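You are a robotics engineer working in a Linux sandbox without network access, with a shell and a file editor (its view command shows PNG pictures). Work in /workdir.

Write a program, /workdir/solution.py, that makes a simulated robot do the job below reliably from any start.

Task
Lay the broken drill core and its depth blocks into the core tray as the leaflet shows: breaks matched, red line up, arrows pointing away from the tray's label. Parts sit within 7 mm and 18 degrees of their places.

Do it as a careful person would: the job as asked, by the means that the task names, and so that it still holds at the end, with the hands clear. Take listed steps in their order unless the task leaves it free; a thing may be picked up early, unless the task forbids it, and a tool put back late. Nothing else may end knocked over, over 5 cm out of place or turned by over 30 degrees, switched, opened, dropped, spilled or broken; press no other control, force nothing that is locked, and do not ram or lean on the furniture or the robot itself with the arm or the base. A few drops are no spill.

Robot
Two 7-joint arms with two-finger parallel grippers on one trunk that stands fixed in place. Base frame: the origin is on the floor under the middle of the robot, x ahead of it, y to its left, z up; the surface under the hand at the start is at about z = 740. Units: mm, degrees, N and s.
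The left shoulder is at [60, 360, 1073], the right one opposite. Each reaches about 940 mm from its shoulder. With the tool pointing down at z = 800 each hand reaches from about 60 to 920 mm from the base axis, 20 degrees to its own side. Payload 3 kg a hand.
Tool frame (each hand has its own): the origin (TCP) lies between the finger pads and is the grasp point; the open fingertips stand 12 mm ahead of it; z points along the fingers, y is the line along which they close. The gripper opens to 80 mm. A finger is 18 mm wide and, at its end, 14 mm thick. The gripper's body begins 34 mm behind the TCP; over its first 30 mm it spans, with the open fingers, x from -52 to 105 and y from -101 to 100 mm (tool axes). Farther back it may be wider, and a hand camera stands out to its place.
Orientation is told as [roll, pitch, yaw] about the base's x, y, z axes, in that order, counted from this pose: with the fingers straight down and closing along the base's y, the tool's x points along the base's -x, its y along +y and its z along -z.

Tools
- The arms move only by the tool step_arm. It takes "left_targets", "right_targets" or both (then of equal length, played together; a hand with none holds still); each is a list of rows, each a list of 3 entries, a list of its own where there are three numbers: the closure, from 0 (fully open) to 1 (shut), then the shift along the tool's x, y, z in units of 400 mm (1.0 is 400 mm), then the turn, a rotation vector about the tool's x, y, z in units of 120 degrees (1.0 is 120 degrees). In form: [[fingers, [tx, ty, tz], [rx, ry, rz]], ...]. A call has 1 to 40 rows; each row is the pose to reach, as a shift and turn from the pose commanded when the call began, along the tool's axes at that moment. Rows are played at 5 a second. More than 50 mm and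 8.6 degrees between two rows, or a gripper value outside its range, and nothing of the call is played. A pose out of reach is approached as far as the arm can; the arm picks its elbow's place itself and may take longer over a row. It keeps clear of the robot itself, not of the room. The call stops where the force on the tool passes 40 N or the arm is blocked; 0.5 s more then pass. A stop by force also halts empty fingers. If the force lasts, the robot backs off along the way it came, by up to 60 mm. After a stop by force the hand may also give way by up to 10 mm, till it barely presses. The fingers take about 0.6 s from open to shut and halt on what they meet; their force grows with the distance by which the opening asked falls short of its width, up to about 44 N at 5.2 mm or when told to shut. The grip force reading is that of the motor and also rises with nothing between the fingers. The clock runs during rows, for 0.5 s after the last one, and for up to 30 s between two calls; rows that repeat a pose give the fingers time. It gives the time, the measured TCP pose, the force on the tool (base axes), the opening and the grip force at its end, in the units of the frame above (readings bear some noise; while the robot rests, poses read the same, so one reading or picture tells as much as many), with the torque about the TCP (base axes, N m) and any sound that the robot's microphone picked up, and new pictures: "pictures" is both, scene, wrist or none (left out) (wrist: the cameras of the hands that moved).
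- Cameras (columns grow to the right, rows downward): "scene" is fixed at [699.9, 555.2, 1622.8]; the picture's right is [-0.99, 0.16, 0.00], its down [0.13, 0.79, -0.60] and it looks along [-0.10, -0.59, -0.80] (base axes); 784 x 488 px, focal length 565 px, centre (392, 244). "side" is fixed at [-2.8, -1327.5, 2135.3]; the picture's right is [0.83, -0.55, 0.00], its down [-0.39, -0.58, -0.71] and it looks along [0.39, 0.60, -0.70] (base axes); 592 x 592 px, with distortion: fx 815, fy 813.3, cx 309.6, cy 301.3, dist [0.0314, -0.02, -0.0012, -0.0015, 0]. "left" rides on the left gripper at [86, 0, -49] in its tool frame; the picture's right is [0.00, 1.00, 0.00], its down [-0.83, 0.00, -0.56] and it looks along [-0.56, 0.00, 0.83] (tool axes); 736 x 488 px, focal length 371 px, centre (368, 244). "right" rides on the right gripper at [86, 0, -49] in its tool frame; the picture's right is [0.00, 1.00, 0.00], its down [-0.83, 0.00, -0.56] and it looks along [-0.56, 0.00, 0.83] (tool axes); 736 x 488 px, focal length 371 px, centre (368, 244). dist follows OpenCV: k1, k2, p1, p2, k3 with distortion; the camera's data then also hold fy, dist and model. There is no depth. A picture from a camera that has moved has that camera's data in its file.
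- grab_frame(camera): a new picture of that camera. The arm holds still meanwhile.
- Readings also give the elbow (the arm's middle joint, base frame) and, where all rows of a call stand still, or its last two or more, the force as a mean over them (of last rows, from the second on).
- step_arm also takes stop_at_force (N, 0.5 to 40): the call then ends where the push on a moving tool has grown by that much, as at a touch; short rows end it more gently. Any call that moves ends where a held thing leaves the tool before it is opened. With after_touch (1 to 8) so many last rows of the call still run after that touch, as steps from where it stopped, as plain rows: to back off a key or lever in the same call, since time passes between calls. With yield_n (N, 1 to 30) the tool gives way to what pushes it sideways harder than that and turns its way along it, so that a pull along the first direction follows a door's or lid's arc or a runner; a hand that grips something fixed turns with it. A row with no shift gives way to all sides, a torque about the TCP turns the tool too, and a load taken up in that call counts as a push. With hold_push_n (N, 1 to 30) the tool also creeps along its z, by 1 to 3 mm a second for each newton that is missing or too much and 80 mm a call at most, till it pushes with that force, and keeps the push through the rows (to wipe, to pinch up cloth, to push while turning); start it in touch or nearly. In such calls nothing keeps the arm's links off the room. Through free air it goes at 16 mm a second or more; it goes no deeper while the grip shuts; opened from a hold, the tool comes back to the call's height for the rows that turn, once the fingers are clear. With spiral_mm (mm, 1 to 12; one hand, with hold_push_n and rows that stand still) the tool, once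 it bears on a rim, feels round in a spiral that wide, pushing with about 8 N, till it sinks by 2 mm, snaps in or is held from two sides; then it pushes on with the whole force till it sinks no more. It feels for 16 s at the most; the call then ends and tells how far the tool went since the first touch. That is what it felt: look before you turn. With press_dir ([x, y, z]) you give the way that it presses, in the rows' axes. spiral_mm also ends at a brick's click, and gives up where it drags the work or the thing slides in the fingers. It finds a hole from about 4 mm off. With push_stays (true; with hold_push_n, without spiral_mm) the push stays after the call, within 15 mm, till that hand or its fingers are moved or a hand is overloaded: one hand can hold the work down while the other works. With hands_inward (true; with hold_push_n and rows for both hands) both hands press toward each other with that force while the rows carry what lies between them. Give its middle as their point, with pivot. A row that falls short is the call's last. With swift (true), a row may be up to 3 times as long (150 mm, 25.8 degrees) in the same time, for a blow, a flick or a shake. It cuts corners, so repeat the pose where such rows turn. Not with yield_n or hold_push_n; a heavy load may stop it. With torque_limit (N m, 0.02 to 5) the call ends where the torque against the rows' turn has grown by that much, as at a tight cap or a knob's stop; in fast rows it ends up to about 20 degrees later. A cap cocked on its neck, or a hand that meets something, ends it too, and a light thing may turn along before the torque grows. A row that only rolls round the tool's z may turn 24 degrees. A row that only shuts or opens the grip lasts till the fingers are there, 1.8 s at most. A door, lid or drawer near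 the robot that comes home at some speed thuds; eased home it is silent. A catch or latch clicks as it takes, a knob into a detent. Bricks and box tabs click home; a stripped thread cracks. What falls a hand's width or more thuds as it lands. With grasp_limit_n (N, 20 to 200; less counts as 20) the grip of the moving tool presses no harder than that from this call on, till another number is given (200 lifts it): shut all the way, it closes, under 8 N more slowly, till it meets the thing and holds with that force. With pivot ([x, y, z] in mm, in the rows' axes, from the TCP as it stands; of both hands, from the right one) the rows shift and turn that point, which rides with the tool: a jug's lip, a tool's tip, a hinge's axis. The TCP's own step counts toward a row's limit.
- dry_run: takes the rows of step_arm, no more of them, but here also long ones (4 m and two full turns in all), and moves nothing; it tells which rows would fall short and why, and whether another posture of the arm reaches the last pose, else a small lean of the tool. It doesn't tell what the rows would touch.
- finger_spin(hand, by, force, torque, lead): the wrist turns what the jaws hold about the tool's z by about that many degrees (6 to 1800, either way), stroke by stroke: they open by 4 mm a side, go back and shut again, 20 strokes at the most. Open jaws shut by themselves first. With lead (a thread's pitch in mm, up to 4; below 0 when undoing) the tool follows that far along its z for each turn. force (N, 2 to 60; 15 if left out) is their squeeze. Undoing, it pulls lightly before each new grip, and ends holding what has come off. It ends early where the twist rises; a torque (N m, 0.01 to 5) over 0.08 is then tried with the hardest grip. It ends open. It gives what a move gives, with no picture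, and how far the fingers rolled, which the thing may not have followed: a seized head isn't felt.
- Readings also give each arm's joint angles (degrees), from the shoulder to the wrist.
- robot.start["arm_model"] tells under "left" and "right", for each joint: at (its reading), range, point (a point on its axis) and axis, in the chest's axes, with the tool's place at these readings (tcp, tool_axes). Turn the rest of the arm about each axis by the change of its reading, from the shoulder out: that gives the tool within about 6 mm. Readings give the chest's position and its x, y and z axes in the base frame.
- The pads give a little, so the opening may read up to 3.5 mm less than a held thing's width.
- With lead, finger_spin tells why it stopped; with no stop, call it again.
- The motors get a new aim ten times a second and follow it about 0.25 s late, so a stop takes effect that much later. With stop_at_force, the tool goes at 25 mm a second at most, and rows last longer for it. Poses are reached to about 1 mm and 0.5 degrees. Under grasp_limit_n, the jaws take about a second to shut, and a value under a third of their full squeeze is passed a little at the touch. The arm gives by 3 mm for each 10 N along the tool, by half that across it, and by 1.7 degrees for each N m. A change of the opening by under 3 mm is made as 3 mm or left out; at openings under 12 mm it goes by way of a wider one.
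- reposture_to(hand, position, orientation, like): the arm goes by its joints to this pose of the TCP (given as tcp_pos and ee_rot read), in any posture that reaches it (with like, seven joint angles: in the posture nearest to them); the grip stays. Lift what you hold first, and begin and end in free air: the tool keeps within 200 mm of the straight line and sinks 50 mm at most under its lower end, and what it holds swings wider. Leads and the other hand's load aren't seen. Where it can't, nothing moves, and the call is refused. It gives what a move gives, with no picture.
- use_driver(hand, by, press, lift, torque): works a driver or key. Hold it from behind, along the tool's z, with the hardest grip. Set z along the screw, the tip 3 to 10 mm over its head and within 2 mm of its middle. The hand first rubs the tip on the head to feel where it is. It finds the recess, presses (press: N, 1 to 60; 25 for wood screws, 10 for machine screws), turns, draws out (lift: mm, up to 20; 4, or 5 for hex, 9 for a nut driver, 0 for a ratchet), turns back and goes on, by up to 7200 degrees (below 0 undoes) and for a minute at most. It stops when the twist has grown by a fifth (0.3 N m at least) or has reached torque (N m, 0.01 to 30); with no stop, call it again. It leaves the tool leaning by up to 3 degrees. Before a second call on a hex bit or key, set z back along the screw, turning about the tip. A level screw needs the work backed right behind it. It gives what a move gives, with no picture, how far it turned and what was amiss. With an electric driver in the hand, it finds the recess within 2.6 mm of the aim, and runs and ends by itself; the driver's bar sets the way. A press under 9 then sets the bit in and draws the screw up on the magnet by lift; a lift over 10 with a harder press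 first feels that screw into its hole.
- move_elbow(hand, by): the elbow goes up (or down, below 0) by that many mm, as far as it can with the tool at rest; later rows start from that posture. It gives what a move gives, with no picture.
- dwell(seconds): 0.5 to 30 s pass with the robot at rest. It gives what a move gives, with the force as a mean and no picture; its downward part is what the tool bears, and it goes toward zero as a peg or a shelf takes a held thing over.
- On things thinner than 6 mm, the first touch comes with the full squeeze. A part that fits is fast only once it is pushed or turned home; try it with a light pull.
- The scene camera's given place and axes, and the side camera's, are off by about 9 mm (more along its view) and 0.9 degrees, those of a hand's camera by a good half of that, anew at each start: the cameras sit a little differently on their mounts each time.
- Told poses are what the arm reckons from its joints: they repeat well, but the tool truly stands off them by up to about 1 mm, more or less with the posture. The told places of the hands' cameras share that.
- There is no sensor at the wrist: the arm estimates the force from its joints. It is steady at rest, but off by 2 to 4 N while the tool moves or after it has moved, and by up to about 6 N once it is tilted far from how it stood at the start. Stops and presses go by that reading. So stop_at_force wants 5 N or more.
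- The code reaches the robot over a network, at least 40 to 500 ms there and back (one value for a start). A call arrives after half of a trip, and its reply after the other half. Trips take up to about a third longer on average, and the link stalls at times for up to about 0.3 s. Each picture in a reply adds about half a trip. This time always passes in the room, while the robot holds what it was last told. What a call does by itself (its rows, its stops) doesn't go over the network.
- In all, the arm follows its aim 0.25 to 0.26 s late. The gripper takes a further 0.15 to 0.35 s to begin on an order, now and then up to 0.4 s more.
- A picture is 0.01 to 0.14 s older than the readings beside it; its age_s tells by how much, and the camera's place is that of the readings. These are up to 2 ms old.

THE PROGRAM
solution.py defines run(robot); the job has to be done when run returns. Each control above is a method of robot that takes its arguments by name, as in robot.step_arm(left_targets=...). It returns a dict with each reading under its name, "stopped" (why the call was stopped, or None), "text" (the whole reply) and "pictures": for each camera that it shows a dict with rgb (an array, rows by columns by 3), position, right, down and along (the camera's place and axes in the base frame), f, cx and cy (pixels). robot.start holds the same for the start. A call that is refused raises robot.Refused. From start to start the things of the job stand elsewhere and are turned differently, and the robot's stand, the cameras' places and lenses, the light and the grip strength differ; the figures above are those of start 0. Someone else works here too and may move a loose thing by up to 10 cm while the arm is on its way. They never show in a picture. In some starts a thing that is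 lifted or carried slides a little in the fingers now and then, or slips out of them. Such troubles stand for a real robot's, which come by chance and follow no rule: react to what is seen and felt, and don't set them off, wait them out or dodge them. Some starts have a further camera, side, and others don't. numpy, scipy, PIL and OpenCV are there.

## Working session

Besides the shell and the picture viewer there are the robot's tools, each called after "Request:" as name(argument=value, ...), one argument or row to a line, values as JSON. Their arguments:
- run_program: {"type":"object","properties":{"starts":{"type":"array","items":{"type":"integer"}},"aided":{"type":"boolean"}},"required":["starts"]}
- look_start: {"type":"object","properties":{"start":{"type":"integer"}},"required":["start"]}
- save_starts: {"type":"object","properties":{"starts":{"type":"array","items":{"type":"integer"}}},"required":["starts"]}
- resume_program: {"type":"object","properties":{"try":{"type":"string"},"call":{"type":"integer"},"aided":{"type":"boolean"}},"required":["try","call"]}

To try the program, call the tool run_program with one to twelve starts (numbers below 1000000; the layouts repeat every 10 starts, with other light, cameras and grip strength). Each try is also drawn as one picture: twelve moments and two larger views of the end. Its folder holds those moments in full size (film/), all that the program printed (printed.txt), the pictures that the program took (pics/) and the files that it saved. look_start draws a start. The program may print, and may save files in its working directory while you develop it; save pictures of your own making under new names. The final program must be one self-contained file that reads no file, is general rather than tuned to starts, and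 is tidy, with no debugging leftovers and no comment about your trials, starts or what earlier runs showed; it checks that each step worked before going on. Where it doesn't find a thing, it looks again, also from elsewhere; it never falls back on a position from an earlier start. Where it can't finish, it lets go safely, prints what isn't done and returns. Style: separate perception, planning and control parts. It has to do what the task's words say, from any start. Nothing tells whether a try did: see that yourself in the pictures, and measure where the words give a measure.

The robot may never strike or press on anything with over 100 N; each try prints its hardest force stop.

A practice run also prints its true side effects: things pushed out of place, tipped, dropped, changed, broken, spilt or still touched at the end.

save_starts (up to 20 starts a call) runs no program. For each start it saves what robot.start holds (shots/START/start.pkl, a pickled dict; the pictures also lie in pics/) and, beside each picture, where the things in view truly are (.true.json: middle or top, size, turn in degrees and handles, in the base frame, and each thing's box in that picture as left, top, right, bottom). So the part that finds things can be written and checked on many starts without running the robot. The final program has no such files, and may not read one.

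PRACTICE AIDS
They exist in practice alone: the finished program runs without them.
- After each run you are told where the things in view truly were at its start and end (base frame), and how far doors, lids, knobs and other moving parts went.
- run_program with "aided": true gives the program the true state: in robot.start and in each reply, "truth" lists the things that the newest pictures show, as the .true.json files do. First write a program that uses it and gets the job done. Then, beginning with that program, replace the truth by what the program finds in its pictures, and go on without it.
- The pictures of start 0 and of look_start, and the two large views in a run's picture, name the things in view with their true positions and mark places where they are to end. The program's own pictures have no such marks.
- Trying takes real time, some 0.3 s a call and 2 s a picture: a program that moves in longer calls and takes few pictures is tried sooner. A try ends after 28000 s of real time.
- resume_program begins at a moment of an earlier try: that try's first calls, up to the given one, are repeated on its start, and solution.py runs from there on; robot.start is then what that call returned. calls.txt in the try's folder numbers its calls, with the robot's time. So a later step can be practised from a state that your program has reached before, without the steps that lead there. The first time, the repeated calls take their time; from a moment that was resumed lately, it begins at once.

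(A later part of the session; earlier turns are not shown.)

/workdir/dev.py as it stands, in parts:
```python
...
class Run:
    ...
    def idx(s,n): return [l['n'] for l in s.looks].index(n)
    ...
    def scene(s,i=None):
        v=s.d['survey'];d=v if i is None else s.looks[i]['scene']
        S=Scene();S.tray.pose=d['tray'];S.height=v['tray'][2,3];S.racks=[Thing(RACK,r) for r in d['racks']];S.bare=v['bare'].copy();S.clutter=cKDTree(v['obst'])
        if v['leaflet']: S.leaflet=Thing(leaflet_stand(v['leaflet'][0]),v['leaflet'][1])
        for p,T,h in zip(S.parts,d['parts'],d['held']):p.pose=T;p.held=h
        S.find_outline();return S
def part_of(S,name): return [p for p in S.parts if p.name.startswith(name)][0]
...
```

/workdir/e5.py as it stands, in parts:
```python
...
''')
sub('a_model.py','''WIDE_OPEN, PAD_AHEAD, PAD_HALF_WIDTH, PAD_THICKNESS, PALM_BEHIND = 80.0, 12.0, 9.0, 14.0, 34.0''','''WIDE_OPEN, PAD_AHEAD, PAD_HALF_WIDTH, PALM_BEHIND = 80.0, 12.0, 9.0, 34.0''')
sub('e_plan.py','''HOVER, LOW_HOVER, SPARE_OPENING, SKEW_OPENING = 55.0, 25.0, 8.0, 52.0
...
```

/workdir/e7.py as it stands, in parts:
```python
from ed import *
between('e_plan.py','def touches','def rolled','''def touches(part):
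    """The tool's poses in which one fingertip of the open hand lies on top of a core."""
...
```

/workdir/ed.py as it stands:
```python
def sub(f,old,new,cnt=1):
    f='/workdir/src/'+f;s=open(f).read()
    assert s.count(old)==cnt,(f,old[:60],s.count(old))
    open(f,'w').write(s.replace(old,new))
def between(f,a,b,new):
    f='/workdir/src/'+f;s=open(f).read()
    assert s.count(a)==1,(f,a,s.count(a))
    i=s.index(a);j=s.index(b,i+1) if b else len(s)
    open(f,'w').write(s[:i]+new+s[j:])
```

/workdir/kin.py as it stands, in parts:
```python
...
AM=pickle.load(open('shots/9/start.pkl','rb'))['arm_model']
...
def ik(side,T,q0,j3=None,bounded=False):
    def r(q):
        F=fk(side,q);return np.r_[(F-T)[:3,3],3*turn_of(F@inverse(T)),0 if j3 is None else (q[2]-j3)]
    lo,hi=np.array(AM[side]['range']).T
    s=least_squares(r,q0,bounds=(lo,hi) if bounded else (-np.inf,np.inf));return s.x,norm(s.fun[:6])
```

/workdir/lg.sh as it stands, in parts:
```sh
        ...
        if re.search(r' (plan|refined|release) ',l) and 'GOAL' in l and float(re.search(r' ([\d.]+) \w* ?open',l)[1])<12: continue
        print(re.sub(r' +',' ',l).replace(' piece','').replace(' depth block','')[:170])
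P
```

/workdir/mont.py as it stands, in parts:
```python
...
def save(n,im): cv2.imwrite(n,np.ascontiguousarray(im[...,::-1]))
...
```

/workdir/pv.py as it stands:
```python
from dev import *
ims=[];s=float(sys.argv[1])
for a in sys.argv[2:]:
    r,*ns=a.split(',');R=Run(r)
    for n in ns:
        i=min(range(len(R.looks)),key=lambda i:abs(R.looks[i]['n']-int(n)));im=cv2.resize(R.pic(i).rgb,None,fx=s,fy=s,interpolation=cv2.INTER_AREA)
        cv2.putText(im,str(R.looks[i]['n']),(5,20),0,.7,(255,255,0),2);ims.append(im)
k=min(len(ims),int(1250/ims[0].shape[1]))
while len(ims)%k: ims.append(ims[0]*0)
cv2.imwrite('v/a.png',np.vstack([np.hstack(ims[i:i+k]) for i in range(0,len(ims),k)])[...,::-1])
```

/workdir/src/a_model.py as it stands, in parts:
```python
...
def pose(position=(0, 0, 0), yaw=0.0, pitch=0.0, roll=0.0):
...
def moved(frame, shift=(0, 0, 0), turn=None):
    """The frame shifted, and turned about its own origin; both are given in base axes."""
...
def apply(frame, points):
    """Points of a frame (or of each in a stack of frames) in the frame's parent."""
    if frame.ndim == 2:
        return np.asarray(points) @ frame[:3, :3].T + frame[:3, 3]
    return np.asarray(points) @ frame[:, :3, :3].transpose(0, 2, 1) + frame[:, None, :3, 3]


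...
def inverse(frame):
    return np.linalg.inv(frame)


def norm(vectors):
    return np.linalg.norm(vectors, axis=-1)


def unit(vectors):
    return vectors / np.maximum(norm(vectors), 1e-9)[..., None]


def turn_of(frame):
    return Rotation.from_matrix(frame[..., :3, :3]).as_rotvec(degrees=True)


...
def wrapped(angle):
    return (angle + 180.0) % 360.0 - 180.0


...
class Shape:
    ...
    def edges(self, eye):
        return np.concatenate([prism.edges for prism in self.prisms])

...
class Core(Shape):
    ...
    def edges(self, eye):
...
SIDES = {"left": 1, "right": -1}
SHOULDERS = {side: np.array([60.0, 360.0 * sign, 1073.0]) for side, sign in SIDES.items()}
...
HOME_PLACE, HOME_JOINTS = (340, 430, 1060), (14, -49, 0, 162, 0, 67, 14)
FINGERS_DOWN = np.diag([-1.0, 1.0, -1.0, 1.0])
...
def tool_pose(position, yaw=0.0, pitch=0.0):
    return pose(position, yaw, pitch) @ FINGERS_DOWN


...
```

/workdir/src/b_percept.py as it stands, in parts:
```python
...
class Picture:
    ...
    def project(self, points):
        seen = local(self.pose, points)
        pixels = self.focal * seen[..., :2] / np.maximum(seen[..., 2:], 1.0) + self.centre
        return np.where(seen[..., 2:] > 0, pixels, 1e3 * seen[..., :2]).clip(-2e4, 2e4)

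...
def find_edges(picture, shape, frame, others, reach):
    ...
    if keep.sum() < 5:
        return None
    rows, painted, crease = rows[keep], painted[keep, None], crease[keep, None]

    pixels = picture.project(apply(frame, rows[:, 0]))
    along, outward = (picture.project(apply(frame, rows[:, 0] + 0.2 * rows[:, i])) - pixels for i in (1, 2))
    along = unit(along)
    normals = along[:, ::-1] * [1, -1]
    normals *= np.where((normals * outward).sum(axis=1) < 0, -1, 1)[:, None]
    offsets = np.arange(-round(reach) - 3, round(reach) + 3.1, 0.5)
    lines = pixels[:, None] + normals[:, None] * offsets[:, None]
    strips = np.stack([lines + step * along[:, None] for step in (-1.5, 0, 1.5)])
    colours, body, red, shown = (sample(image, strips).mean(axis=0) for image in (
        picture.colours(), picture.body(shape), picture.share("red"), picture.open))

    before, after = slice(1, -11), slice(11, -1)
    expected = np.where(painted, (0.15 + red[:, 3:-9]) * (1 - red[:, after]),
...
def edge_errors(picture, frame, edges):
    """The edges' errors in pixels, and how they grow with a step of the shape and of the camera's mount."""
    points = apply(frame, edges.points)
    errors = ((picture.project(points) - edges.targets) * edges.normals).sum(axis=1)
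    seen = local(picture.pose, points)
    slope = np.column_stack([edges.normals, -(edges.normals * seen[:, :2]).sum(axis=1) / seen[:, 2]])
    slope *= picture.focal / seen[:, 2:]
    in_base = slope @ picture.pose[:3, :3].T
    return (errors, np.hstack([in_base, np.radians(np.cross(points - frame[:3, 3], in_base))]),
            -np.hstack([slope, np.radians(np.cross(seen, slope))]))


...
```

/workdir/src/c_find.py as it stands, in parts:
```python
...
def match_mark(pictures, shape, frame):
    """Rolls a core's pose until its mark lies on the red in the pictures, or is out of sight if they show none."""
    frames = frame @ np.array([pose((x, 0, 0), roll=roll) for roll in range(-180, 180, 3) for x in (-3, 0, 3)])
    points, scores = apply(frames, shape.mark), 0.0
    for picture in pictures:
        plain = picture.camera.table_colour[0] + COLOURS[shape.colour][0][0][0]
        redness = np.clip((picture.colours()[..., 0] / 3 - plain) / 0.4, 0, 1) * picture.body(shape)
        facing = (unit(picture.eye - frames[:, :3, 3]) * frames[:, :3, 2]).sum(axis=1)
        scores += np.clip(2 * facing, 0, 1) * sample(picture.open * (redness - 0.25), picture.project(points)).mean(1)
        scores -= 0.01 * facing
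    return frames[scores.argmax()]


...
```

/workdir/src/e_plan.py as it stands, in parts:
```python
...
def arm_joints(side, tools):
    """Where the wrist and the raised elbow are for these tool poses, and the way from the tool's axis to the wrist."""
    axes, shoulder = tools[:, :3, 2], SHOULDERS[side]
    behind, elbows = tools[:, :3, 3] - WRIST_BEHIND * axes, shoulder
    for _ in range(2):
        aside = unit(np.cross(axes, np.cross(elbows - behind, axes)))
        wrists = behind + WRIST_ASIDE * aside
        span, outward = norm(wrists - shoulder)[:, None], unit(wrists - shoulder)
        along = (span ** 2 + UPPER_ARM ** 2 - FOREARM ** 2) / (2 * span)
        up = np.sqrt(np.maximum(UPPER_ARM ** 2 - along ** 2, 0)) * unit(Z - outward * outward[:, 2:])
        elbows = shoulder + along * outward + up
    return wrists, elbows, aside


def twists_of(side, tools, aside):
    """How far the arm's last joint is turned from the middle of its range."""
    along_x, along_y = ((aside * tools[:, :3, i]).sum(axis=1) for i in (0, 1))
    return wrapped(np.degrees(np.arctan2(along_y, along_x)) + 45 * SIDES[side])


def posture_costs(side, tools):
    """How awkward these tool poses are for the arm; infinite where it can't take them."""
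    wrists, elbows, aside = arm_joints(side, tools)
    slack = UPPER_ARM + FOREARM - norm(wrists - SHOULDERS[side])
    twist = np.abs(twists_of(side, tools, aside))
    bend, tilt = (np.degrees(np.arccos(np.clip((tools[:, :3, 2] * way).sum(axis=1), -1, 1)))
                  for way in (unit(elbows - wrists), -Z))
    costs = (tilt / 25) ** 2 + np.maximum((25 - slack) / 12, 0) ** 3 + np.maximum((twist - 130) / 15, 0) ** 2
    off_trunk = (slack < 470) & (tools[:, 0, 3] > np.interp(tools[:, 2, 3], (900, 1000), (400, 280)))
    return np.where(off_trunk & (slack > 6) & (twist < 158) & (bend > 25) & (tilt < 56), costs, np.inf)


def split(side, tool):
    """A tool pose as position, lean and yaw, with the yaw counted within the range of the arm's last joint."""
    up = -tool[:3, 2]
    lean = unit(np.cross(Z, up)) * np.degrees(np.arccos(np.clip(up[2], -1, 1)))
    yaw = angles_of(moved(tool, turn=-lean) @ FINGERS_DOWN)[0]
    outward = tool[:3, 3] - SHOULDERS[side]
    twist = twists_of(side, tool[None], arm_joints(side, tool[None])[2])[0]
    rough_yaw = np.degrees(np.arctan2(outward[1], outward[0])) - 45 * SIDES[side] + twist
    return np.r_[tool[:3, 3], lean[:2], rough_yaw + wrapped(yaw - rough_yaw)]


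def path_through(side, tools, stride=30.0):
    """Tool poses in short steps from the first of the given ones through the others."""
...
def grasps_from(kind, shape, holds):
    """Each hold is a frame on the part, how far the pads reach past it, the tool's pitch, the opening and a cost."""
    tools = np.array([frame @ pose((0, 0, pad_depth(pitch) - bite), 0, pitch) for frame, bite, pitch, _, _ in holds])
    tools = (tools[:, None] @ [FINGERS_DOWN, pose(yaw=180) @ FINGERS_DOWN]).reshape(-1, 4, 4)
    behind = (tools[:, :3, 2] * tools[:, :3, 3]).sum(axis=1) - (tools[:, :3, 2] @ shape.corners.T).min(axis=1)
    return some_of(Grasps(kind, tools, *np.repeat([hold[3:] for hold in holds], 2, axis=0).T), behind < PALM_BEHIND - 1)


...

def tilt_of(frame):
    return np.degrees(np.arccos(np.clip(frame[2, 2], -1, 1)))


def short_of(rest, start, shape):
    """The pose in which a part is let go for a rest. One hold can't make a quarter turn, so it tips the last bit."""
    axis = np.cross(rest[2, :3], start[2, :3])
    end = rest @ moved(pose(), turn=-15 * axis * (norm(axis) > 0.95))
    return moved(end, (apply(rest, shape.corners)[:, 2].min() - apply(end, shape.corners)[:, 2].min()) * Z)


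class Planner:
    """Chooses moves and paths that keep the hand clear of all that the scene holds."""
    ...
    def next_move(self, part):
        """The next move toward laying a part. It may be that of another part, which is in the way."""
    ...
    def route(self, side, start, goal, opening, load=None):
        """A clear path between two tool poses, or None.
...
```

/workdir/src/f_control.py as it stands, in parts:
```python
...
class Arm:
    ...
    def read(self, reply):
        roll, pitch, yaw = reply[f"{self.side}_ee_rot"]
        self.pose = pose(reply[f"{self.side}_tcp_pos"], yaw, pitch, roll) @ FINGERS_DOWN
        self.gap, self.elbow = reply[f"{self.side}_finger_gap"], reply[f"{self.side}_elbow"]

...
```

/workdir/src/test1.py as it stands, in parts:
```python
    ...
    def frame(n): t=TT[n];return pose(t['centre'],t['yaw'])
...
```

```bash
cd /workdir && sed -E 's/ +/ /g; s/ piece//' runs/017_start9/log.txt | grep -v "tray True\|SEARCHED" | sed -n 2,75p | cut -c1-165; sed -E 's/ +/ /g; s/ piece//' runs/017_start5/log.txt | grep -v "tray True\|SEARCHED" | sed -n 2,8p | cut -c1-165; python pv.py .42 017_start9,57,61,63,65 017_start5,56,58,60,72,74
```

```text
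 54 113 LAY short marl [ 950.7 -345. 757.8][-108.8 0. 0.2]
 54 113 plan short marl right 21.2 touch open 80 lift 0.0 REST [ 926.5 -336.8 757.8][-108.8 0. 0.2] 1.1s
 57 151 measure short marl [ 950.3 -347.1 757.8][-108.6 -0. -0.1] ERR [-0.1 -1.4 -0.2] 0 scores [10.7 10.7 10.7]
 61 161 measure short marl [ 921.9 -325.4 757.8][-134.8 0. 142. ] ERR [ 1.1 -0.2 -0.2] 0 tilt 54 scores [0.4 0. 4.9 4.8 4.3]
 61 161 plan short marl right 133.4 squar open 44 lift 0.0 REST [ 564. -568. 757.8][135. -0. 126.] 1.6s
 61 161 route False 0.6s [ 881.4 -389.3 821.9] yaw 125 tilt 26 lean -18 -> [ 911.4 -331.9 822.5] yaw -132 tilt 50 lean 3
 63 172 plan short marl right 138.4 squar open 44 lift 0.0 REST [ 564. -568. 757.8][135. -0. 126.] 1.4s
 65 179 measure short marl [ 921.2 -325.5 757.8][-135. -0. 54.6] ERR [ 0.4 -0.3 -0.2] 0 tilt 54 scores [ 4.6 4.9 4.4 10.7 3.7 10.7]
 65 179 plan short marl right 58.7 squar open 44 lift 0.0 REST [ 564. -568. 757.8][135. -0. 36.] 1.6s
 67 183 measure short marl [ 921.2 -325.9 757.8][-134.9 -0. 54.6] ERR [ 0.5 -0.6 -0.2] 0 tilt 54 scores [10.7 10.7 10.7]
 67 183 refined short marl right 16.7 squar open 44 lift 0.0 REST [ 564. -568. 757.8][135. -0. 36.] 0.0s
 69 190 grip r 0 gap 35.4 [ 912.2 -333.6 768.3] yaw -129 tilt 50 lean 5 F [ 2.5 -0.6 2.1]
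 74 210 ! None ['right hand out of reach, approached as far as the arm can: row 16 (row 16: joint 2, 7 at its end (1 is at the shoulder); short by 11.0 mm and 1.0 de
 75 212 short right [ 606.7 -580.8 884.8] yaw 119 tilt 51 lean -14 aim [ 553.9 -561.1 792.4] yaw 119 tilt 51 lean -14
 76 212 hold [-0. -0.2 -0.5][-0.6 0.8 -0.8] ERR [-0.1 -1.1 -0.3] -0 tilt 35
 77 215 ! None ['right hand out of reach, approached as far as the arm can: row 6 (row 6: joint 2, 7 at its end (1 is at the shoulder); short by 19.0 mm and 1.0 degr
 78 217 short right [ 614.1 -583.5 858.9] yaw 120 tilt 50 lean -13 aim [ 554.2 -561. 793.1] yaw 121 tilt 50 lean -13
 79 217 hold [-0.1 0. 0.1][ 0. -0. -0.] ERR [ 0.1 -0.8 -0.4] -1 tilt 36
 79 217 release short marl right 9.6 squar open 44 lift 0.0 REST [ 564. -568. 757.8][135. -0. 36.] 0.0s
 79 217 release short marl right 25.1 squar open 44 lift 0.0 REST [ 564. -568. 757.8][180. -0. 36.] 0.1s
 84 236 hold [-0.2 0.2 0.4][ 0.4 -0.3 -0.1] ERR [ 0.6 -0.9 -0.1] -1 tilt 36
 86 242 grip r 44 gap 44.4 [ 552. -570.5 768.6] yaw 165 tilt 51 lean -13 F [ 3.1 -0.6 0.4]
 88 244 measure short marl [ 563.9 -568.6 757.8][-179.6 -0. 36.7] ERR [-0.3 -0.6 -0.2] 0 tilt 36 scores [10.7 10.7 10.7]
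 88 244 INSPECT
103 286 measure short marl [ 563.3 -567.5 757.8][-179.6 -0. 36.5] ERR [-0.9 0.5 -0.2] 0 tilt 36 scores [10.9 10.8 10.8]
103 286 plan short marl right 18.8 squar open 44 lift 1.4 REST [ 564. -568. 757.8][180. -0. 0.] 1.2s
105 290 measure short marl [ 563. -567.6 757.8][-179.4 -0. 36. ] ERR [-1.2 0.4 -0.2] 1 tilt 36 scores [10.6 10.6 10.6]
107 297 grip r 0 gap 35.5 [ 562.4 -565.6 766.3] yaw -2 tilt 17 lean -14 F [-0.2 0.2 0.4]
110 302 hold [-1.2 -0.2 -0. ][ 0.1 -0.6 0.5] ERR [-0.9 -0.3 -0.5] 0
110 302 tray False [714.5 -59.5 739.8][-90. 0. 0.]
112 307 grip r 44 gap 43.6 [ 562.7 -571.5 767.1] yaw 4 tilt 25 lean 23 F [-1.2 -0.5 0.6]
114 309 measure short marl [ 563.9 -567.5 757.8][179.8 -0. 0.1] ERR [-0.4 0.4 -0.2] -0 scores [10.5 10.5 10.5]
114 309 plan short marl right 0.4 squar open 44 lift 0.0 GOAL 0.1s
116 312 measure short marl [ 563.6 -567.6 757.8][179.7 -0. -0.2] ERR [-0.6 0.4 -0.2] -0 scores [10.7 10.6 10.6]
118 319 grip r 0 gap 35.5 [ 563.2 -568. 764.2] yaw -0 tilt 0 lean 0 F [0.3 0.1 1.1]
119 321 ! stopped in row 4 (right hand): the held thing left the tool; the commanded pose is now the []
119 321 play [ 562.7 -568.1 789.6] yaw -0 tilt 0 lean 0 aim [ 563.2 -568. 789.2] F [ 0.7 0.4 -0.8]
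120 323 play [ 562.8 -568.1 789.6] yaw -0 tilt 0 lean 0 aim [ 562.7 -568.1 789.6] F [ 0.8 0.4 -0.9]
122 326 FOUND short marl [ 556.2 -601.2 757.8][ 179.6 -0. -158.4] ERR [-4. -0.2 -0.2] 1 tilt 108
122 326 plan short marl right 123.8 squar open 44 lift 0.0 REST [ 564. -568. 757.8][ 135. -0. -126.] 3.1s
124 333 measure short marl [ 559.7 -601.1 757.8][ 179.7 -0. -108.6] ERR [-0.5 -0.1 -0.2] 1 tilt 108 scores [ 5.7 10.5 9.4]
124 333 plan short marl right 79.1 squar open 44 lift 0.0 REST [ 564. -568. 757.8][135. -0. -72.] 2.3s
126 338 measure short marl [ 559.9 -601.3 757.8][ 179.6 -0. -106.6] ERR [-0.3 -0.3 -0.2] 1 tilt 108 scores [10.2 10.1 9.1]
129 347 grip r 0 gap 35.5 [ 561.2 -603.6 765.3] yaw -1 tilt 17 lean 17 F [ 0.1 -1.4 2.2]
132 352 hold [ 2.2 0.7 -0.5][-0.7 0.1 -2.1] ERR [-0.5 0.2 -0.6] -0 tilt 73
134 358 grip r 44 gap 43.6 [ 567.6 -567.3 765.6] yaw -44 tilt 20 lean -20 F [-0.2 0.2 -0.6]
136 360 measure short marl [ 564.5 -567.8 757.8][135.4 -0. -72.2] ERR [-0.3 -0. -0.2] 0 tilt 72 scores [9.6 9.5 8.5]
136 360 plan short marl right 43.2 squar open 44 lift 0.0 REST [ 564. -568. 757.8][135. -0. -36.] 1.7s
138 365 measure short marl [ 564.9 -567.9 757.8][135.9 -0. -72.6] ERR [ 0.2 -0.1 -0.2] 1 tilt 72 scores [10.1 10. 10. ]
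140 372 grip r 0 gap 35.5 [ 563.1 -570.4 764.4] yaw -44 tilt 19 lean 19 F [ 0.1 -0.8 0.7]
143 377 hold [0.5 0. 0.1][-0.2 -0. -0.3] ERR [-0.6 -0.1 0.1] -0 tilt 35
145 382 grip r 44 gap 43.6 [ 565.3 -566.8 765.1] yaw -45 tilt 18 lean -18 F [-0.5 -0.6 -0.3]
147 384 measure short marl [ 563.4 -568.2 757.8][135. -0. -37.] ERR [-0.4 0.6 -0.2] 0 tilt 36 scores [9. 9.1 9.1]
147 384 plan short marl right 7.7 squar open 44 lift 3.5 GOAL 0.2s
149 388 measure short marl [ 563.5 -568.3 757.8][135.1 -0. -36.3] ERR [-0.2 0.5 -0.2] 0 tilt 36 scores [10.6 10.6 10.6]
151 395 grip r 0 gap 35.2 [ 560.4 -570.3 767.1] yaw -45 tilt 23 lean 23 F [ 0.3 -0.8 1.1]
156 409 hold [-0.2 0. -0.9][-0. 0.1 0.7] ERR [ 0. -0.7 -0.6] -0 tilt 4
158 416 grip r 44 gap 44.2 [713.7 -42.2 776. ] yaw 90 tilt 10 lean -10 F [ 1.6 -0.5 1. ]
160 418 measure short marl PLACE [-0.1 -0.6 -0. ][-0. -0. -0.6] ERR [ 0.3 -0.2 -0.2] 0 scores [10.6 10.6 10.6]
160 418 LAY short basalt [ 548.2 -114.9 757.8][-107.2 -0. -0.1]
160 418 plan short basalt left 1.2 squar open 44 lift 2.2 GOAL 0.2s
166 435 measure short basalt [ 547.9 -115.5 757.8][-107.2 0. 0. ] ERR [-0. -0.3 -0.2] -0 scores [9.1 9.2 9.2]
168 442 grip l 0 gap 35.5 [ 547.8 -115.2 764.8] yaw -107 tilt 0 lean -0 F [0.6 0.5 1.4]
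171 448 hold [-0.1 0. 1. ][-0.2 0.3 0. ] ERR [ 0.1 -0. 0.4] -0 tilt 1
173 455 grip l 44 gap 43.6 [657.1 45.1 771.3] yaw -90 tilt 2 lean -2 F [-0.2 0.7 0.5]
175 457 measure short basalt PLACE [ 0.7 -0.5 0. ][0.2 0. 0.3] ERR [ 0.5 0. -0.2] 0 scores [7.6 7.6 7.6 7.5 4.4 7.5 1.4 1.7 6.1 4. 3.8 3.9 0.8 0.8 6.1]
175 457 INSPECT
185 486 measure short marl PLACE [-0.7 -0.6 -0. ][-0.3 -0. -0.6] ERR [-0.1 0.4 -0.2] -0 scores [9.5 9.5 9.5]
185 486 measure short basalt PLACE [ 0.7 -0.4 0. ][-0. -0. 0.3] ERR [ 0. 0.2 -0.2] 0 scores [8.3 8.3 8.3]
187 493 END real 546s cpu 124s 303 MB worst seen [517.7 179.9] true tilt 90
 55 112 LAY short marl [ 891.5 -639.3 758.1][94.9 0. 0.9]
 55 112 plan short marl right 19.0 touch open 80 lift 0.0 REST [ 866.1 -641.5 758.1][94.9 0. 0.9] 1.2s
 58 149 measure short marl [ 887.5 -611.4 758.1][100.7 0. -58. ] ERR [-0.2 -0.2 0.1] -0 tilt 57 scores [ 0.1 0. 3.8 10.4 10.4]
 58 149 plan short marl right 32.5 squar open 44 lift 1.4 REST [ 556. -288. 758.1][-135. -0. -18.] 0.8s
 60 154 measure short marl [ 873. -620. 758.1][100.4 -0. 167. ] ERR [ 1.3 -5.7 0.1] -1 tilt 108 scores [0.5 0. 6. 4.8 5.4]
 60 154 plan short marl right 154.8 squar open 44 lift 0.0 REST [ 556. -340. 758.1][ 0. -0. -162.] 1.8s
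 62 159 measure short marl [ 873. -619.7 758.1][100.2 -0. 164.5] ERR [ 1.3 -5.4 0.1] -1 tilt 108 scores [5.6 5.6 5. 5.5 5.5 4.9]
```

View /workdir/v/a.png

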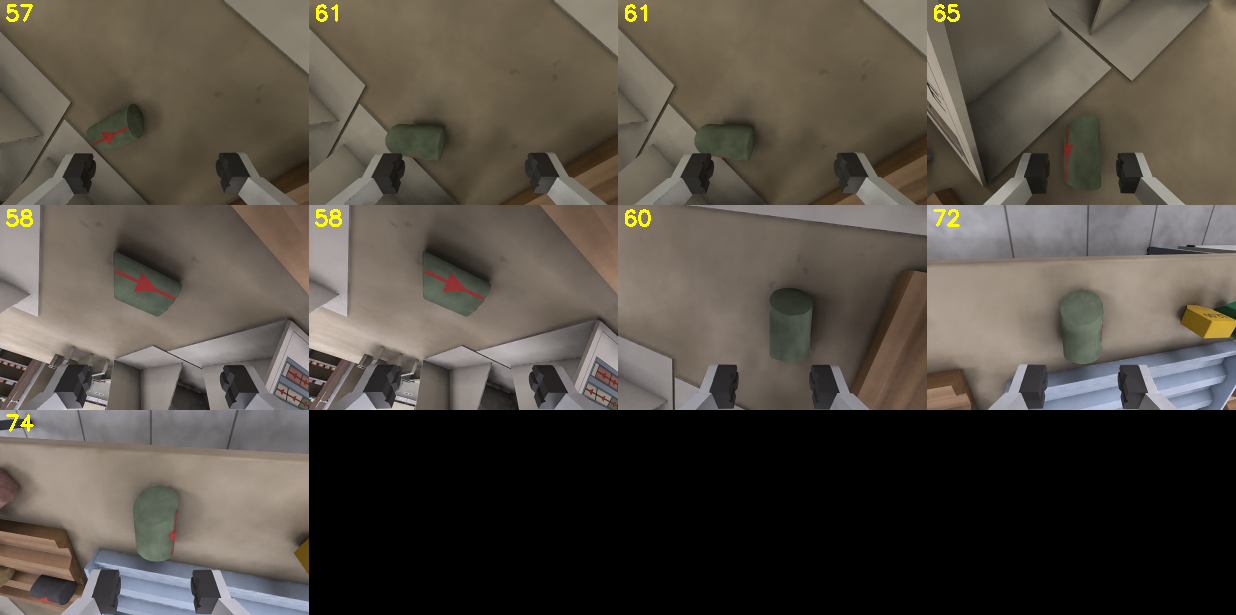

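```bash
cd /workdir && cat kin.py; sed -n 70,78p runs/017_start9/calls.txt | cut -c1-200
```

```text
from dev import *
from scipy.optimize import least_squares
AM=pickle.load(open('shots/9/start.pkl','rb'))['arm_model']
def fk(side,q,allp=False):
    m=AM[side];T=np.eye(4);pts=[]
    for a,p,q0,qq in zip(m['axis'],m['point'],m['at'],q):
        pts.append(apply(T,p)+1073*Z)
        R=cv2.Rodrigues(np.radians(qq-q0)*unit(np.array(a)))[0];S=np.eye(4);S[:3,:3]=R;S[:3,3]=p-R@p;T=T@S
    E=np.eye(4);E[:3,:3]=np.array(m['tool_axes']).T;E[:3,3]=m['tcp']
    T=pose((0,0,1073))@T@E
    return (T,pts) if allp else T
def ik(side,T,q0,j3=None,bounded=False):
    def r(q):
        F=fk(side,q);return np.r_[(F-T)[:3,3],3*turn_of(F@inverse(T)),0 if j3 is None else (q[2]-j3)]
    lo,hi=np.array(AM[side]['range']).T
    s=least_squares(r,q0,bounds=(lo,hi) if bounded else (-np.inf,np.inf));return s.x,norm(s.fun[:6])
70 191.7 s step_arm
71 198.3 s step_arm
72 200.1 s step_arm
73 205.9 s step_arm
74 210.1 s step_arm
75 211.8 s step_arm
76 212.3 s grab_frame
77 215.1 s step_arm
78 216.9 s step_arm
```

```bash
cd /workdir && cat > t32.py <<'E'
from kin import *
R=Run('017_start9');print(AM['right']['range'])
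for n in (76,79,84):
    T=R.looks[R.idx(n)]['tool']
    if n!=84: T=T.copy();T[:3,3]=(554,-561,792)
    w,e,a=arm_joints('right',T[None]);print(n,split('right',T),'twist',twists_of('right',T[None],a),'slack',719-norm(w-SHOULDERS['right']),w,e,posture_costs('right',T[None]))
    for j3 in (-60,-30,0,30,60):
        print('  ',*min((ik('right',T,[-10,30,j3,100,0,60,q7],j3) for q7 in(-120,120)),key=lambda r:r[1]))
S=R.scene(R.idx(67));p=part_of(S,'short marl');P=Planner(S);m=P.next_move(p);T=p.pose@m.grasp;p.pose=None
path=P.route('right',moved(T,25*Z),moved(m.end@m.grasp,25*Z),36,apply(inverse(m.grasp),p.shape.skin));q=[0,60,0,20,0,60,100]
for t in path[::3]:
    q,e=ik('right',t,q,0);w,_,a=arm_joints('right',t[None]);print(split('right',t).round(),q.round(),twists_of('right',t[None],a).round())
E
python t32.py
```

```text
[[-164.0, 164.0], [-99.0, 99.0], [-164.0, 164.0], [6.0, 174.0], [-164.0, 164.0], [-33.0, 179.0], [-209.0, 119.0]]
76 [ 554.   -561.    792.    -28.61  -42.23  128.26] twist [-43.27] slack [289.23] [[ 447.7  -524.19  986.78]] [[ 256.52 -443.23 1320.23]] [4.16]
   [ 55.06  64.48 -60.   131.53 166.3   26.97  97.38] 7.67391416488445e-14
   [  14.12   49.09  -30.    143.28    6.89  -52.28 -132.18] 3.376682543458811e-13
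   [-14.73  43.79   0.   141.68  18.09 -56.19 199.79] 2.0806568880875493e-13
   [ -44.11   50.33   30.    139.17   24.5   -63.06 -186.22] 2.725262061706517e-13
   [-72.9   78.5   60.   134.79  23.96 -76.64 134.58] 2.8870116587976505e-13
79 [ 554.   -561.    792.    -28.52  -40.74  128.45] twist [-41.02] slack [286.25] [[ 450.53 -526.27  988.67]] [[ 256.52 -443.67 1320.08]] [3.96]
   [ 55.21  64.89 -60.   131.02 163.36  25.77  99.98] 1.556011546096642e-12
   [  14.32   48.04  -30.    143.49    7.06  -50.13 -133.25] 2.682991939725254e-13
   [-14.24  42.93   0.   141.79  19.47 -54.16 198.62] 2.8690597666198924e-11
   [ -43.45   49.39   30.    139.11   26.64  -61.42 -187.2 ] 3.4101832449674394e-13
   [-72.04  77.21  60.   134.45  26.49 -76.01 134.5 ] 3.950415936546755e-13
84 [ 552.7  -569.    792.6     9.22  -49.48 -186.13] twist [-95.22] slack [293.84] [[ 433.2  -541.83  981.21]] [[ 253.07 -454.06 1319.06]] [4.05]
   [  16.81   80.18  -60.    123.3   -38.03  -88.64 -112.88] 3.3392827205746813e-13
   [  3.51  30.4  -30.   134.49 127.88  46.53  47.88] 1.6782084237661164e-13
   [-27.26  26.83  -0.   132.5  126.03  35.71  38.46] 2.7064570105810254e-13
   [ -71.83   49.72   30.    138.39  -42.42  -34.74 -188.3 ] 2.465688325953286e-13
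   [-94.56  67.26  60.   143.2    8.76 -27.81 110.07] 4.555380330323413e-13
[ 912. -333.  793.   33.  -38. -133.] [ -3. 110.   0.  -9.  45.  48. 108.] [-135.]
[ 863. -335.  821.   33.  -38. -133.] [ -4. 121.   0. -30.  40.  56. 116.] [-125.]
[ 815. -336.  849.   33.  -38. -133.] [ -5. 129.  -0. -46.  38.  63. 121.] [-118.]
[ 766. -338.  877.   33.  -38. -133.] [ -6. 135.   0. -59.  37.  69. 124.] [-113.]
[ 717. -339.  905.   33.  -38. -133.] [ -7. 140.  -0. -71.  36.  75. 127.] [-110.]
[ 668. -341.  933.   33.  -38. -133.] [ -9. 144.   0. -81.  36.  81. 130.] [-108.]
[ 651. -355.  943.   30.  -38. -119.] [-10. 145.  -0. -85.  34.  84. 117.] [-95.]
[ 650. -374.  943.   25.  -39.  -99.] [-11. 145.  -0. -85.  30.  85.  95.] [-76.]
[ 649. -394.  943.   20.  -39.  -79.] [-12. 144.  -0. -86.  26.  86.  74.] [-58.]
[ 648. -413.  943.   15.  -39.  -59.] [-12. 144.   0. -86.  22.  86.  52.] [-39.]
[ 647. -433.  943.   11.  -40.  -39.] [-13. 144.  -0. -87.  18.  85.  30.] [-21.]
[ 646. -452.  943.    6.  -40.  -19.] [-14. 144.   0. -87.  14.  85.   9.] [-3.]
[ 645. -472.  943.    1.  -40.    1.] [-14. 144.   0. -87.  10.  83. -13.] [13.]
[ 643. -491.  943.   -3.  -41.   22.] [-15. 145.   0. -87.   7.  82. -35.] [26.]
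[ 642. -511.  943.   -8.  -41.   42.] [-15. 145.  -0. -86.   3.  80. -56.] [33.]
[ 641. -530.  943.  -13.  -41.   62.] [-16. 145.  -0. -86.  -1.  77. -78.] [23.]
[ 640. -550.  943.  -18.  -42.   82.] [-17. 146.  -0. -86.  -4.  74. -99.] [-6.]
[ 639. -569.  943.  -22.  -42.  102.] [ -18.  147.   -0.  -85.   -8.   71. -120.] [-13.]
[ 638. -589.  943.  -27.  -42.  122.] [ -19.  147.   -0.  -84.  -11.   68. -141.] [-4.]
[ 619. -588.  909.  -29.  -43.  129.] [ -19.  154.    0.  -86.  -13.   62. -147.] [-19.]
[ 591. -576.  859.  -29.  -43.  129.] [ -19.  164.    0.  -89.  -14.   55. -145.] [-35.]
[ 563. -565.  809.  -29.  -43.  129.] [ -20.  173.   -0.  -89.  -15.   47. -143.] [-42.]
```

```bash
cd /workdir && cat > e8.py <<'E'
from ed import *
sub('e_plan.py','''        aside = unit(np.cross(axes, np.cross(elbows - behind, axes)))
''','''        hinges = unit(np.cross(axes, elbows - behind))
        aside = np.cross(hinges * np.sign(dot(hinges, np.cross(Z, behind - shoulder)))[:, None], axes)
''')
sub('e_plan.py','''    along_x, along_y = ((aside * tools[:, :3, i]).sum(axis=1) for i in (0, 1))
    return wrapped(np.degrees(np.arctan2(along_y, along_x)) + 45 * SIDES[side])
''','''    return wrapped(bearing(aside, tools[:, :3, 0], tools[:, :3, 1]) + 45 * SIDES[side])
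''')
between('e_plan.py','    bend, tilt = ','def split','''    bend, tilt = bearing(elbows - wrists, -tools[:, :3, 2], aside), tilt_of(tools @ FINGERS_DOWN)
    costs = (tilt / 25) ** 2 + np.maximum((25 - slack) / 12, 0) ** 3 + np.maximum((twist - 130) / 15, 0) ** 2
    off_trunk = (slack < 470) & (tools[:, 0, 3] > np.interp(tools[:, 2, 3], (900, 1000), (400, 280)))
    return np.where(off_trunk & (slack > 6) & (twist < 158) & (bend > -22) & (bend < 155) & (tilt < 56), costs, np.inf)


''')
between('e_plan.py','def tilt_of','def short_of','')
sub('a_model.py','''def turn_of(frame):''','''def dot(first, second):
    return (first * second).sum(axis=-1)


def bearing(vectors, zero, quarter):
    """The angles of vectors, counted from one direction toward another at right angles to it."""
    return np.degrees(np.arctan2(dot(vectors, quarter), dot(vectors, zero)))


def tilt_of(frame):
    return np.degrees(np.arccos(np.clip(frame[..., 2, 2], -1, 1)))


def turn_of(frame):''')
sub('e_plan.py','''    up = -tool[:3, 2]
    lean = unit(np.cross(Z, up)) * np.degrees(np.arccos(np.clip(up[2], -1, 1)))
''','''    lean = unit(np.cross(tool[:3, 2], Z)) * tilt_of(tool @ FINGERS_DOWN)
''')
sub('b_percept.py','''(normals * outward).sum(axis=1)''','''dot(normals, outward)''')
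sub('b_percept.py','''((picture.project(points) - edges.targets) * edges.normals).sum(axis=1)''','''dot(picture.project(points) - edges.targets, edges.normals)''')
sub('b_percept.py','''-(edges.normals * seen[:, :2]).sum(axis=1)''','''-dot(edges.normals, seen[:, :2])''')
sub('c_find.py','''(unit(picture.eye - frames[:, :3, 3]) * frames[:, :3, 2]).sum(axis=1)''','''dot(unit(picture.eye - frames[:, :3, 3]), frames[:, :3, 2])''')
sub('e_plan.py','''(tools[:, :3, 2] * tools[:, :3, 3]).sum(axis=1)''','''dot(tools[:, :3, 2], tools[:, :3, 3])''')
E
python e8.py; cat > t33.py <<'E'
from kin import *
rng=np.random.default_rng(0);rows=[]
for n in range(260):
    side=['left','right'][n%2];h=rng.uniform(0,6.28)
    T=moved(tool_pose((rng.uniform(520,700),SIDES[side]*rng.uniform(-200,650),rng.uniform(760,830)),rng.uniform(0,360)),turn=rng.uniform(10,55)*np.array([np.cos(h),np.sin(h),0]))
    c=posture_costs(side,T[None])[0]
    if c==np.inf: continue
    w,e,a=arm_joints(side,T[None]);tw=twists_of(side,T[None],a)[0];bend=bearing(e-w,-T[None,:3,2],a)[0]
    q=np.array([14*SIDES[side],-49,0,162,0,67,14*SIDES[side]],float)
    for t in path_through(side,[tool_pose(np.multiply(HOME_PLACE,(1,SIDES[side],1))),T])[::-4][::-1]: q,err=ik(side,t,q,0,True)
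    rows.append([c,tw,bend,err,*q,*T[:2,3],tilt_of(T@FINGERS_DOWN)])
rows=np.array(rows);print(len(rows));print(rows[(rows[:,3]>1)|(abs(rows[:,2]-rows[:,9])>6)|(rows[:,2]<0)].round())
E
python t33.py
```

```text
198
[[   4.  -20.  -18. ...  569. -165.   51.]
 [   0. -132.   40. ...  651. -262.   10.]
 [   3. -139.   54. ...  589.  648.   39.]
 ...
 [   4.  127.   95. ...  685.  -40.   23.]
 [   8. -156.   74. ...  529. -513.   53.]
 [   3.  117.   58. ...  521. -634.   43.]]
```

```bash
cd /workdir && python - <<'E'
s=open('t33.py').read()
s=s[:s.index('rows=np.array(rows)')]+"rows=np.array(rows);np.save('v/rows.npy',rows);print(len(rows),(rows[:,3]>1).sum(),np.percentile(rows[:,2]-rows[:,9],[1,10,50,90,99]));print(rows[(rows[:,3]>1)|(rows[:,2]<0)][:30].round())\n"
open('t33.py','w').write(s)
E
python t33.py
```

```text
198 6 [-23.78   2.23   9.99  12.07  15.66]
[[   4.  -20.  -18.   13.   56.   56.  -10.   81.  164.    6. -178.  569. -165.   51.]
 [   5.  141.  -21.    3.   34.   53.   -1.  109.   21.  -33. -148.  686.  -26.   52.]
 [   5.  155.   -0.    0.   37.   46.    0.  114.  -28.  -16. -145.  561.   94.   35.]
 [   1.  -29.   -0.    0.   11.   33.   -0.  137.   20.  -14. -108.  599.  300.   23.]
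 [   2.  116.  -18.    0.    1.   37.    0.  116. -135.   11.   45.  636. -320.   36.]
 [   2.  138.  -20.   17.    1.   32.   -4.  135.  -76.  -23. -209.  544. -239.   31.]
 [   4.  147.  -20.    0.  -11.   31.    0.  120.  136.   13. -100.  616.  497.   39.]
 [   2.  -95.   -5.    7.   23.   36.   -9.  131.  -16.  -24. -209.  645.  172.   38.]
 [   5.  156.   46.    5.  -24.   42.    3.  104.   51.   38. -209.  681. -542.   33.]
 [   7.  156.   59.    6.   14.   27.   -2.  128.  -66.   53.  119.  568.  361.   49.]]
```

```bash
cd /workdir && cat > e9.py <<'E'
from ed import *
sub('e_plan.py','''    for _ in range(2):
        hinges = unit(np.cross(axes, elbows - behind))
        aside = np.cross(hinges * np.sign(dot(hinges, np.cross(Z, behind - shoulder)))[:, None], axes)
''','''    leftward = unit(np.cross(Z, behind - shoulder))
    for _ in range(2):
        hinges = np.cross(axes, elbows - behind)
        aside = unit(np.cross(hinges * np.sign(dot(hinges, leftward))[:, None] + 50 * leftward, axes))
''')
between('e_plan.py','    costs = (tilt / 25)','    off_trunk','''    strains = np.maximum([tilt / 25, np.maximum((25 - slack) / 12, 0) ** 1.5, (twist - 130) / 14, (20 - bend) / 12], 0)
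''')
sub('e_plan.py','''    return np.where(off_trunk & (slack > 6) & (twist < 158) & (bend > -22) & (bend < 155) & (tilt < 56), costs, np.inf)''',
'''    in_range = (slack > 6) & (twist < 156) & (bend > -10) & (bend < 155) & (tilt < 56)
    return np.where(off_trunk & in_range, np.square(strains).sum(axis=0), np.inf)''')
E
python e9.py; python t33.py & python sim.py 2 table 2 | grep -v " OK [rl][0-9]*([0-9, -]* t0) [rl][0-9]* [0-9]s"; wait
```

```text
188 3 [-1.78  2.21  9.99 12.07 13.1 ]
[[   6.  143.   -2.    0.   37.   46.    0.  114.  -28.  -16. -145.  561.   94.   35.]
 [   4.  -36.   -1.    0.   11.   33.   -0.  137.   20.  -14. -108.  599.  300.   23.]
 [   5.  118.   -1.    0.   -7.   38.    0.  110. -127.    5.  -88.  672. -376.   35.]
 [   4. -126.   -1.    0.  -25.   36.   -0.  135.  -30.  -15. -127.  579.  528.   24.]
 [   3. -150.   11.   16.   25.   24.    7.  134.   50.    5. -209.  547.  111.   25.]
 [   4.  153.   46.    5.  -24.   42.    3.  104.   51.   38. -209.  681. -542.   33.]
 [   7.  153.   58.    6.   14.   27.   -2.  128.  -66.   53.  119.  568.  361.   49.]]
0 white depth  [ 576. -189.  750.] [54. 90.  0.] OK l80(540,-12 t90) l21(544,-216 t0) r0 4s
2 red depth bl [ 557. -163.  760.] [36. -0. 46.] OK r3 0s
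4 red depth bl [669.  90. 759.] [-83.  -0.  46.] OK l3 0s
4 red depth bl [590. -78. 760.] [-48.  -0. 180.] OK l75(556,64 t90) r11 4s
5 yellow depth [ 608. -211.  758.] [-4. -0. 90.] OK R46(540,0 t90) r23(552,-272 t0) r2 2s
6 red depth bl [ 576. -193.  760.] [-138.   -0.  180.] OK l76(536,-40 t90) l11 2s
8 green depth  [576. -77. 760.] [ 80.  -0. 180.] OK r82(544,24 t90) r17(656,30 t0) l0 6s
9 green depth  [585. 100. 759.] [160.  -0.  46.] OK l3 0s
9 red depth bl [596. -11. 758.] [-161.   -0.   90.] OK L46(540,248 t90) r11 1s
bad 0
```

```bash
cd /workdir && grep -h "white" runs/016_start2[135]/log.txt | grep -v SEARCHED | sed -E 's/ +/ /g; s/ depth block//' | cut -c1-170 | head -50
```

```text
763 1801 LAY white [600.6 102.5 759.8][155.7 0. 0. ]
763 1801 plan white right 0.4 open 44 lift 1.5 GOAL 0.1s
769 1819 measure white [600.9 103.1 759.8][156.2 -0. -0. ] ERR [-0.1 0.1 -0.2] 0 scores [ 9.8 9.8 12.3]
781 1842 measure white PLACE [ 0.1 -0.2 0.1][ 0.7 -0. -0. ] ERR [ 1.5 0.6 -0.2] -0 scores [2.8 2.8 3.5 0.7 0.6 1.2 2.8 1.1 0.7 2. 0.8 1. 1.4 0.9 1.9 1. 0.7 0.3 0.9 2.2 1.
783 1848 measure white PLACE [-0. 0.5 0.1][ 0.6 -0. -0. ] ERR [ 1.5 1. -0.2] -0 scores [7.7 7.7 8.9]
791 1876 measure white PLACE [-0. 0.4 0.1][ 1. -0. -0.] ERR [ 1.4 0.9 -0.2] 0 scores [ 8.1 8.1 10.1]
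832 1968 measure white PLACE [-0. 0.4 0.1][ 1. -0. -0.] ERR [ 1.3 1. -0.2] 0 scores [ 8.3 8.2 10.3]
872 2057 measure white PLACE [0.1 0.3 0.1][ 0.9 -0. -0. ] ERR [ 1.2 0.9 -0.2] -0 scores [ 8.4 8.4 10.6]
883 2090 measure white PLACE [-0. 0.6 0.1][ 0.9 -0. -0. ] ERR [ 1.4 1. -0.2] -0 scores [ 8.2 8.3 10.4]
923 2177 measure white PLACE [0.1 0.5 0.1][ 0.8 -0. -0. ] ERR [ 1.4 0.8 -0.2] -0 scores [7.9 7.9 9.9]
968 2272 measure white PLACE [0. 0.4 0.1][ 0.8 -0. -0. ] ERR [ 1.2 1.2 -0.2] -0 scores [ 8.6 8.5 10.7]
978 2302 measure white PLACE [0.1 0.3 0.1][ 0.9 -0. -0. ] ERR [ 1.5 0.9 -0.2] 0 scores [ 8.1 8.1 10.2]
 64 143 plan white left 2.6 open 28 lift 0.0 REST [608. 336. 760.6][ 0. -0. 0.] 2.0s
 72 163 measure white [591.5 -99.6 760.6][133.9 -0. -0. ] ERR [-0.5 0.4 0.5] -0 scores [8.1 8.1 8.1]
612 1570 FOUND white [698.9 17.6 765.5][-90.1 -27.3 1.9] ERR [ 141.9 -314.4 15.4] 87 tilt 90
624 1598 LOST white None 
726 1900 LAY white None
733 1924 FOUND white [691.6 10.1 764.6][89.7 0. 0. ] ERR [ 134.6 -321.9 14.5] 87 tilt 90
733 1924 plan white right 0.4 open 44 lift 1.5 GOAL 0.0s
739 1942 measure white None scores [0.3 0. 0. 0. ]
739 1942 LOST white None 
765 2018 FOUND white [804. 14.5 764.6][89.8 0. 0. ] ERR [ 247. -317.5 14.5] 87 tilt 90
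765 2018 plan white left 19.8 open 44 lift 0.0 REST [ 600. -144. 760.6][180. -0. 0.] 0.8s
767 2025 measure white None scores [0.9 0. 1. 0. 0.8 1.1 1.3 1.2 1.5 0.9 0.8 0.7 1.3 1.5 1.3 1.5 0.7 2.6]
767 2025 LOST white None 
771 2037 FOUND white [693.8 9.2 769.2][89.9 -3.3 -0.2] ERR [ 136.8 -322.8 19.2] 87 tilt 90
771 2037 plan white right 1.6 open 44 lift 0.0 GOAL 0.0s
777 2054 measure white None scores [0.3 0. 0. 0. ]
777 2054 LOST white None 
785 2077 FOUND white [806. 11.4 760.6][89.9 0. 0. ] ERR [ 249. -320.6 10.5] 87 tilt 90
785 2077 plan white left 22.2 open 44 lift 0.0 REST [ 600. -144. 760.6][180. -0. 0.] 0.4s
787 2084 measure white None scores [0.4 0. 0. 0.2 0.6 0.4 0.4 0.7 0.4 0.6 0.7 0.3 2.2]
787 2084 LOST white None 
794 2102 FOUND white [805. 11.4 761.6][88.8 0. 0. ] ERR [ 248. -320.6 11.5] 86 tilt 90
794 2102 plan white left 23.7 open 44 lift 0.0 REST [ 600. -144. 760.6][180. -0. 0.] 0.6s
796 2110 measure white [796.1 9. 760.6][89.9 -0. -0. ] ERR [ 239.1 -323. 10.5] 87 tilt 90 scores [2.6 2.7 3.1 1.1 2.2 2.1 1.9 2.4 2.2 3. 1.9 2.6 1.7 2.4 2.4 1.6 2. 2.2 1.
796 2110 refined white left 8.1 open 44 lift 0.0 REST [ 600. -144. 760.6][180. -0. 0.] 0.0s
800 2120 plan white right 6.4 open 44 lift 0.0 GOAL 0.0s
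808 2137 measure white [796.8 17.8 774.6][89.6 17.6 -4.6] ERR [ 239.8 -314.2 24.6] 87 tilt 90 scores [0.2 0. 1.7 1.5 1.8 3.5 1.9 1.1 1.9 1.6 1.2 1.3 1.3 1.3 1.3 1.5 1.4 1
808 2137 plan white right 6.4 open 44 lift 0.0 GOAL 0.0s
810 2139 measure white [793.5 21.2 777.7][89.9 22.1 -1.5] ERR [ 236.5 -310.9 27.7] 87 tilt 90 scores [0.6 0.9 4.2 1. 0.6 1.1 3. 0.8 0.8 1.4 0.9 1.1 0.7 1.4 0.9 1.4 1. 1.5
810 2139 refined white right 8.7 open 44 lift 0.0 GOAL 0.0s
814 2149 plan white right 13.7 open 44 lift 0.0 GOAL 0.0s
816 2151 measure white [789.4 23.4 777.8][89.9 25.7 14.5] ERR [ 232.4 -308.6 27.7] 87 tilt 90 scores [0.7 0.7 3.7 0.8 0.8 0.9 2.6 0.7 0.7 0.5 0.9 0.7 0.8 1. 0.9 0.9 1. 0.
816 2151 plan white left 16.3 open 59 lift 0.0 REST [ 600. -144. 763.9][180. 25.7 14.5] 0.7s
823 2168 measure white None scores [0. 0. 0. 0.7 0.6 0.6 0.6 0.6 0.5 0.6 0.6 0.7 0.7 0.6 0.5 0.6 0.8 0.6 0.7 0.7 0.7 0.6 0.7 0.7 2.9]
823 2168 LOST white None 
864 2284 LAY white None
1046 2845 LAY white None
1058 2885 FOUND white [805.5 11. 764.6][89.9 0. -0. ] ERR [ 248.5 -321. 14.5] 87 tilt 90
```

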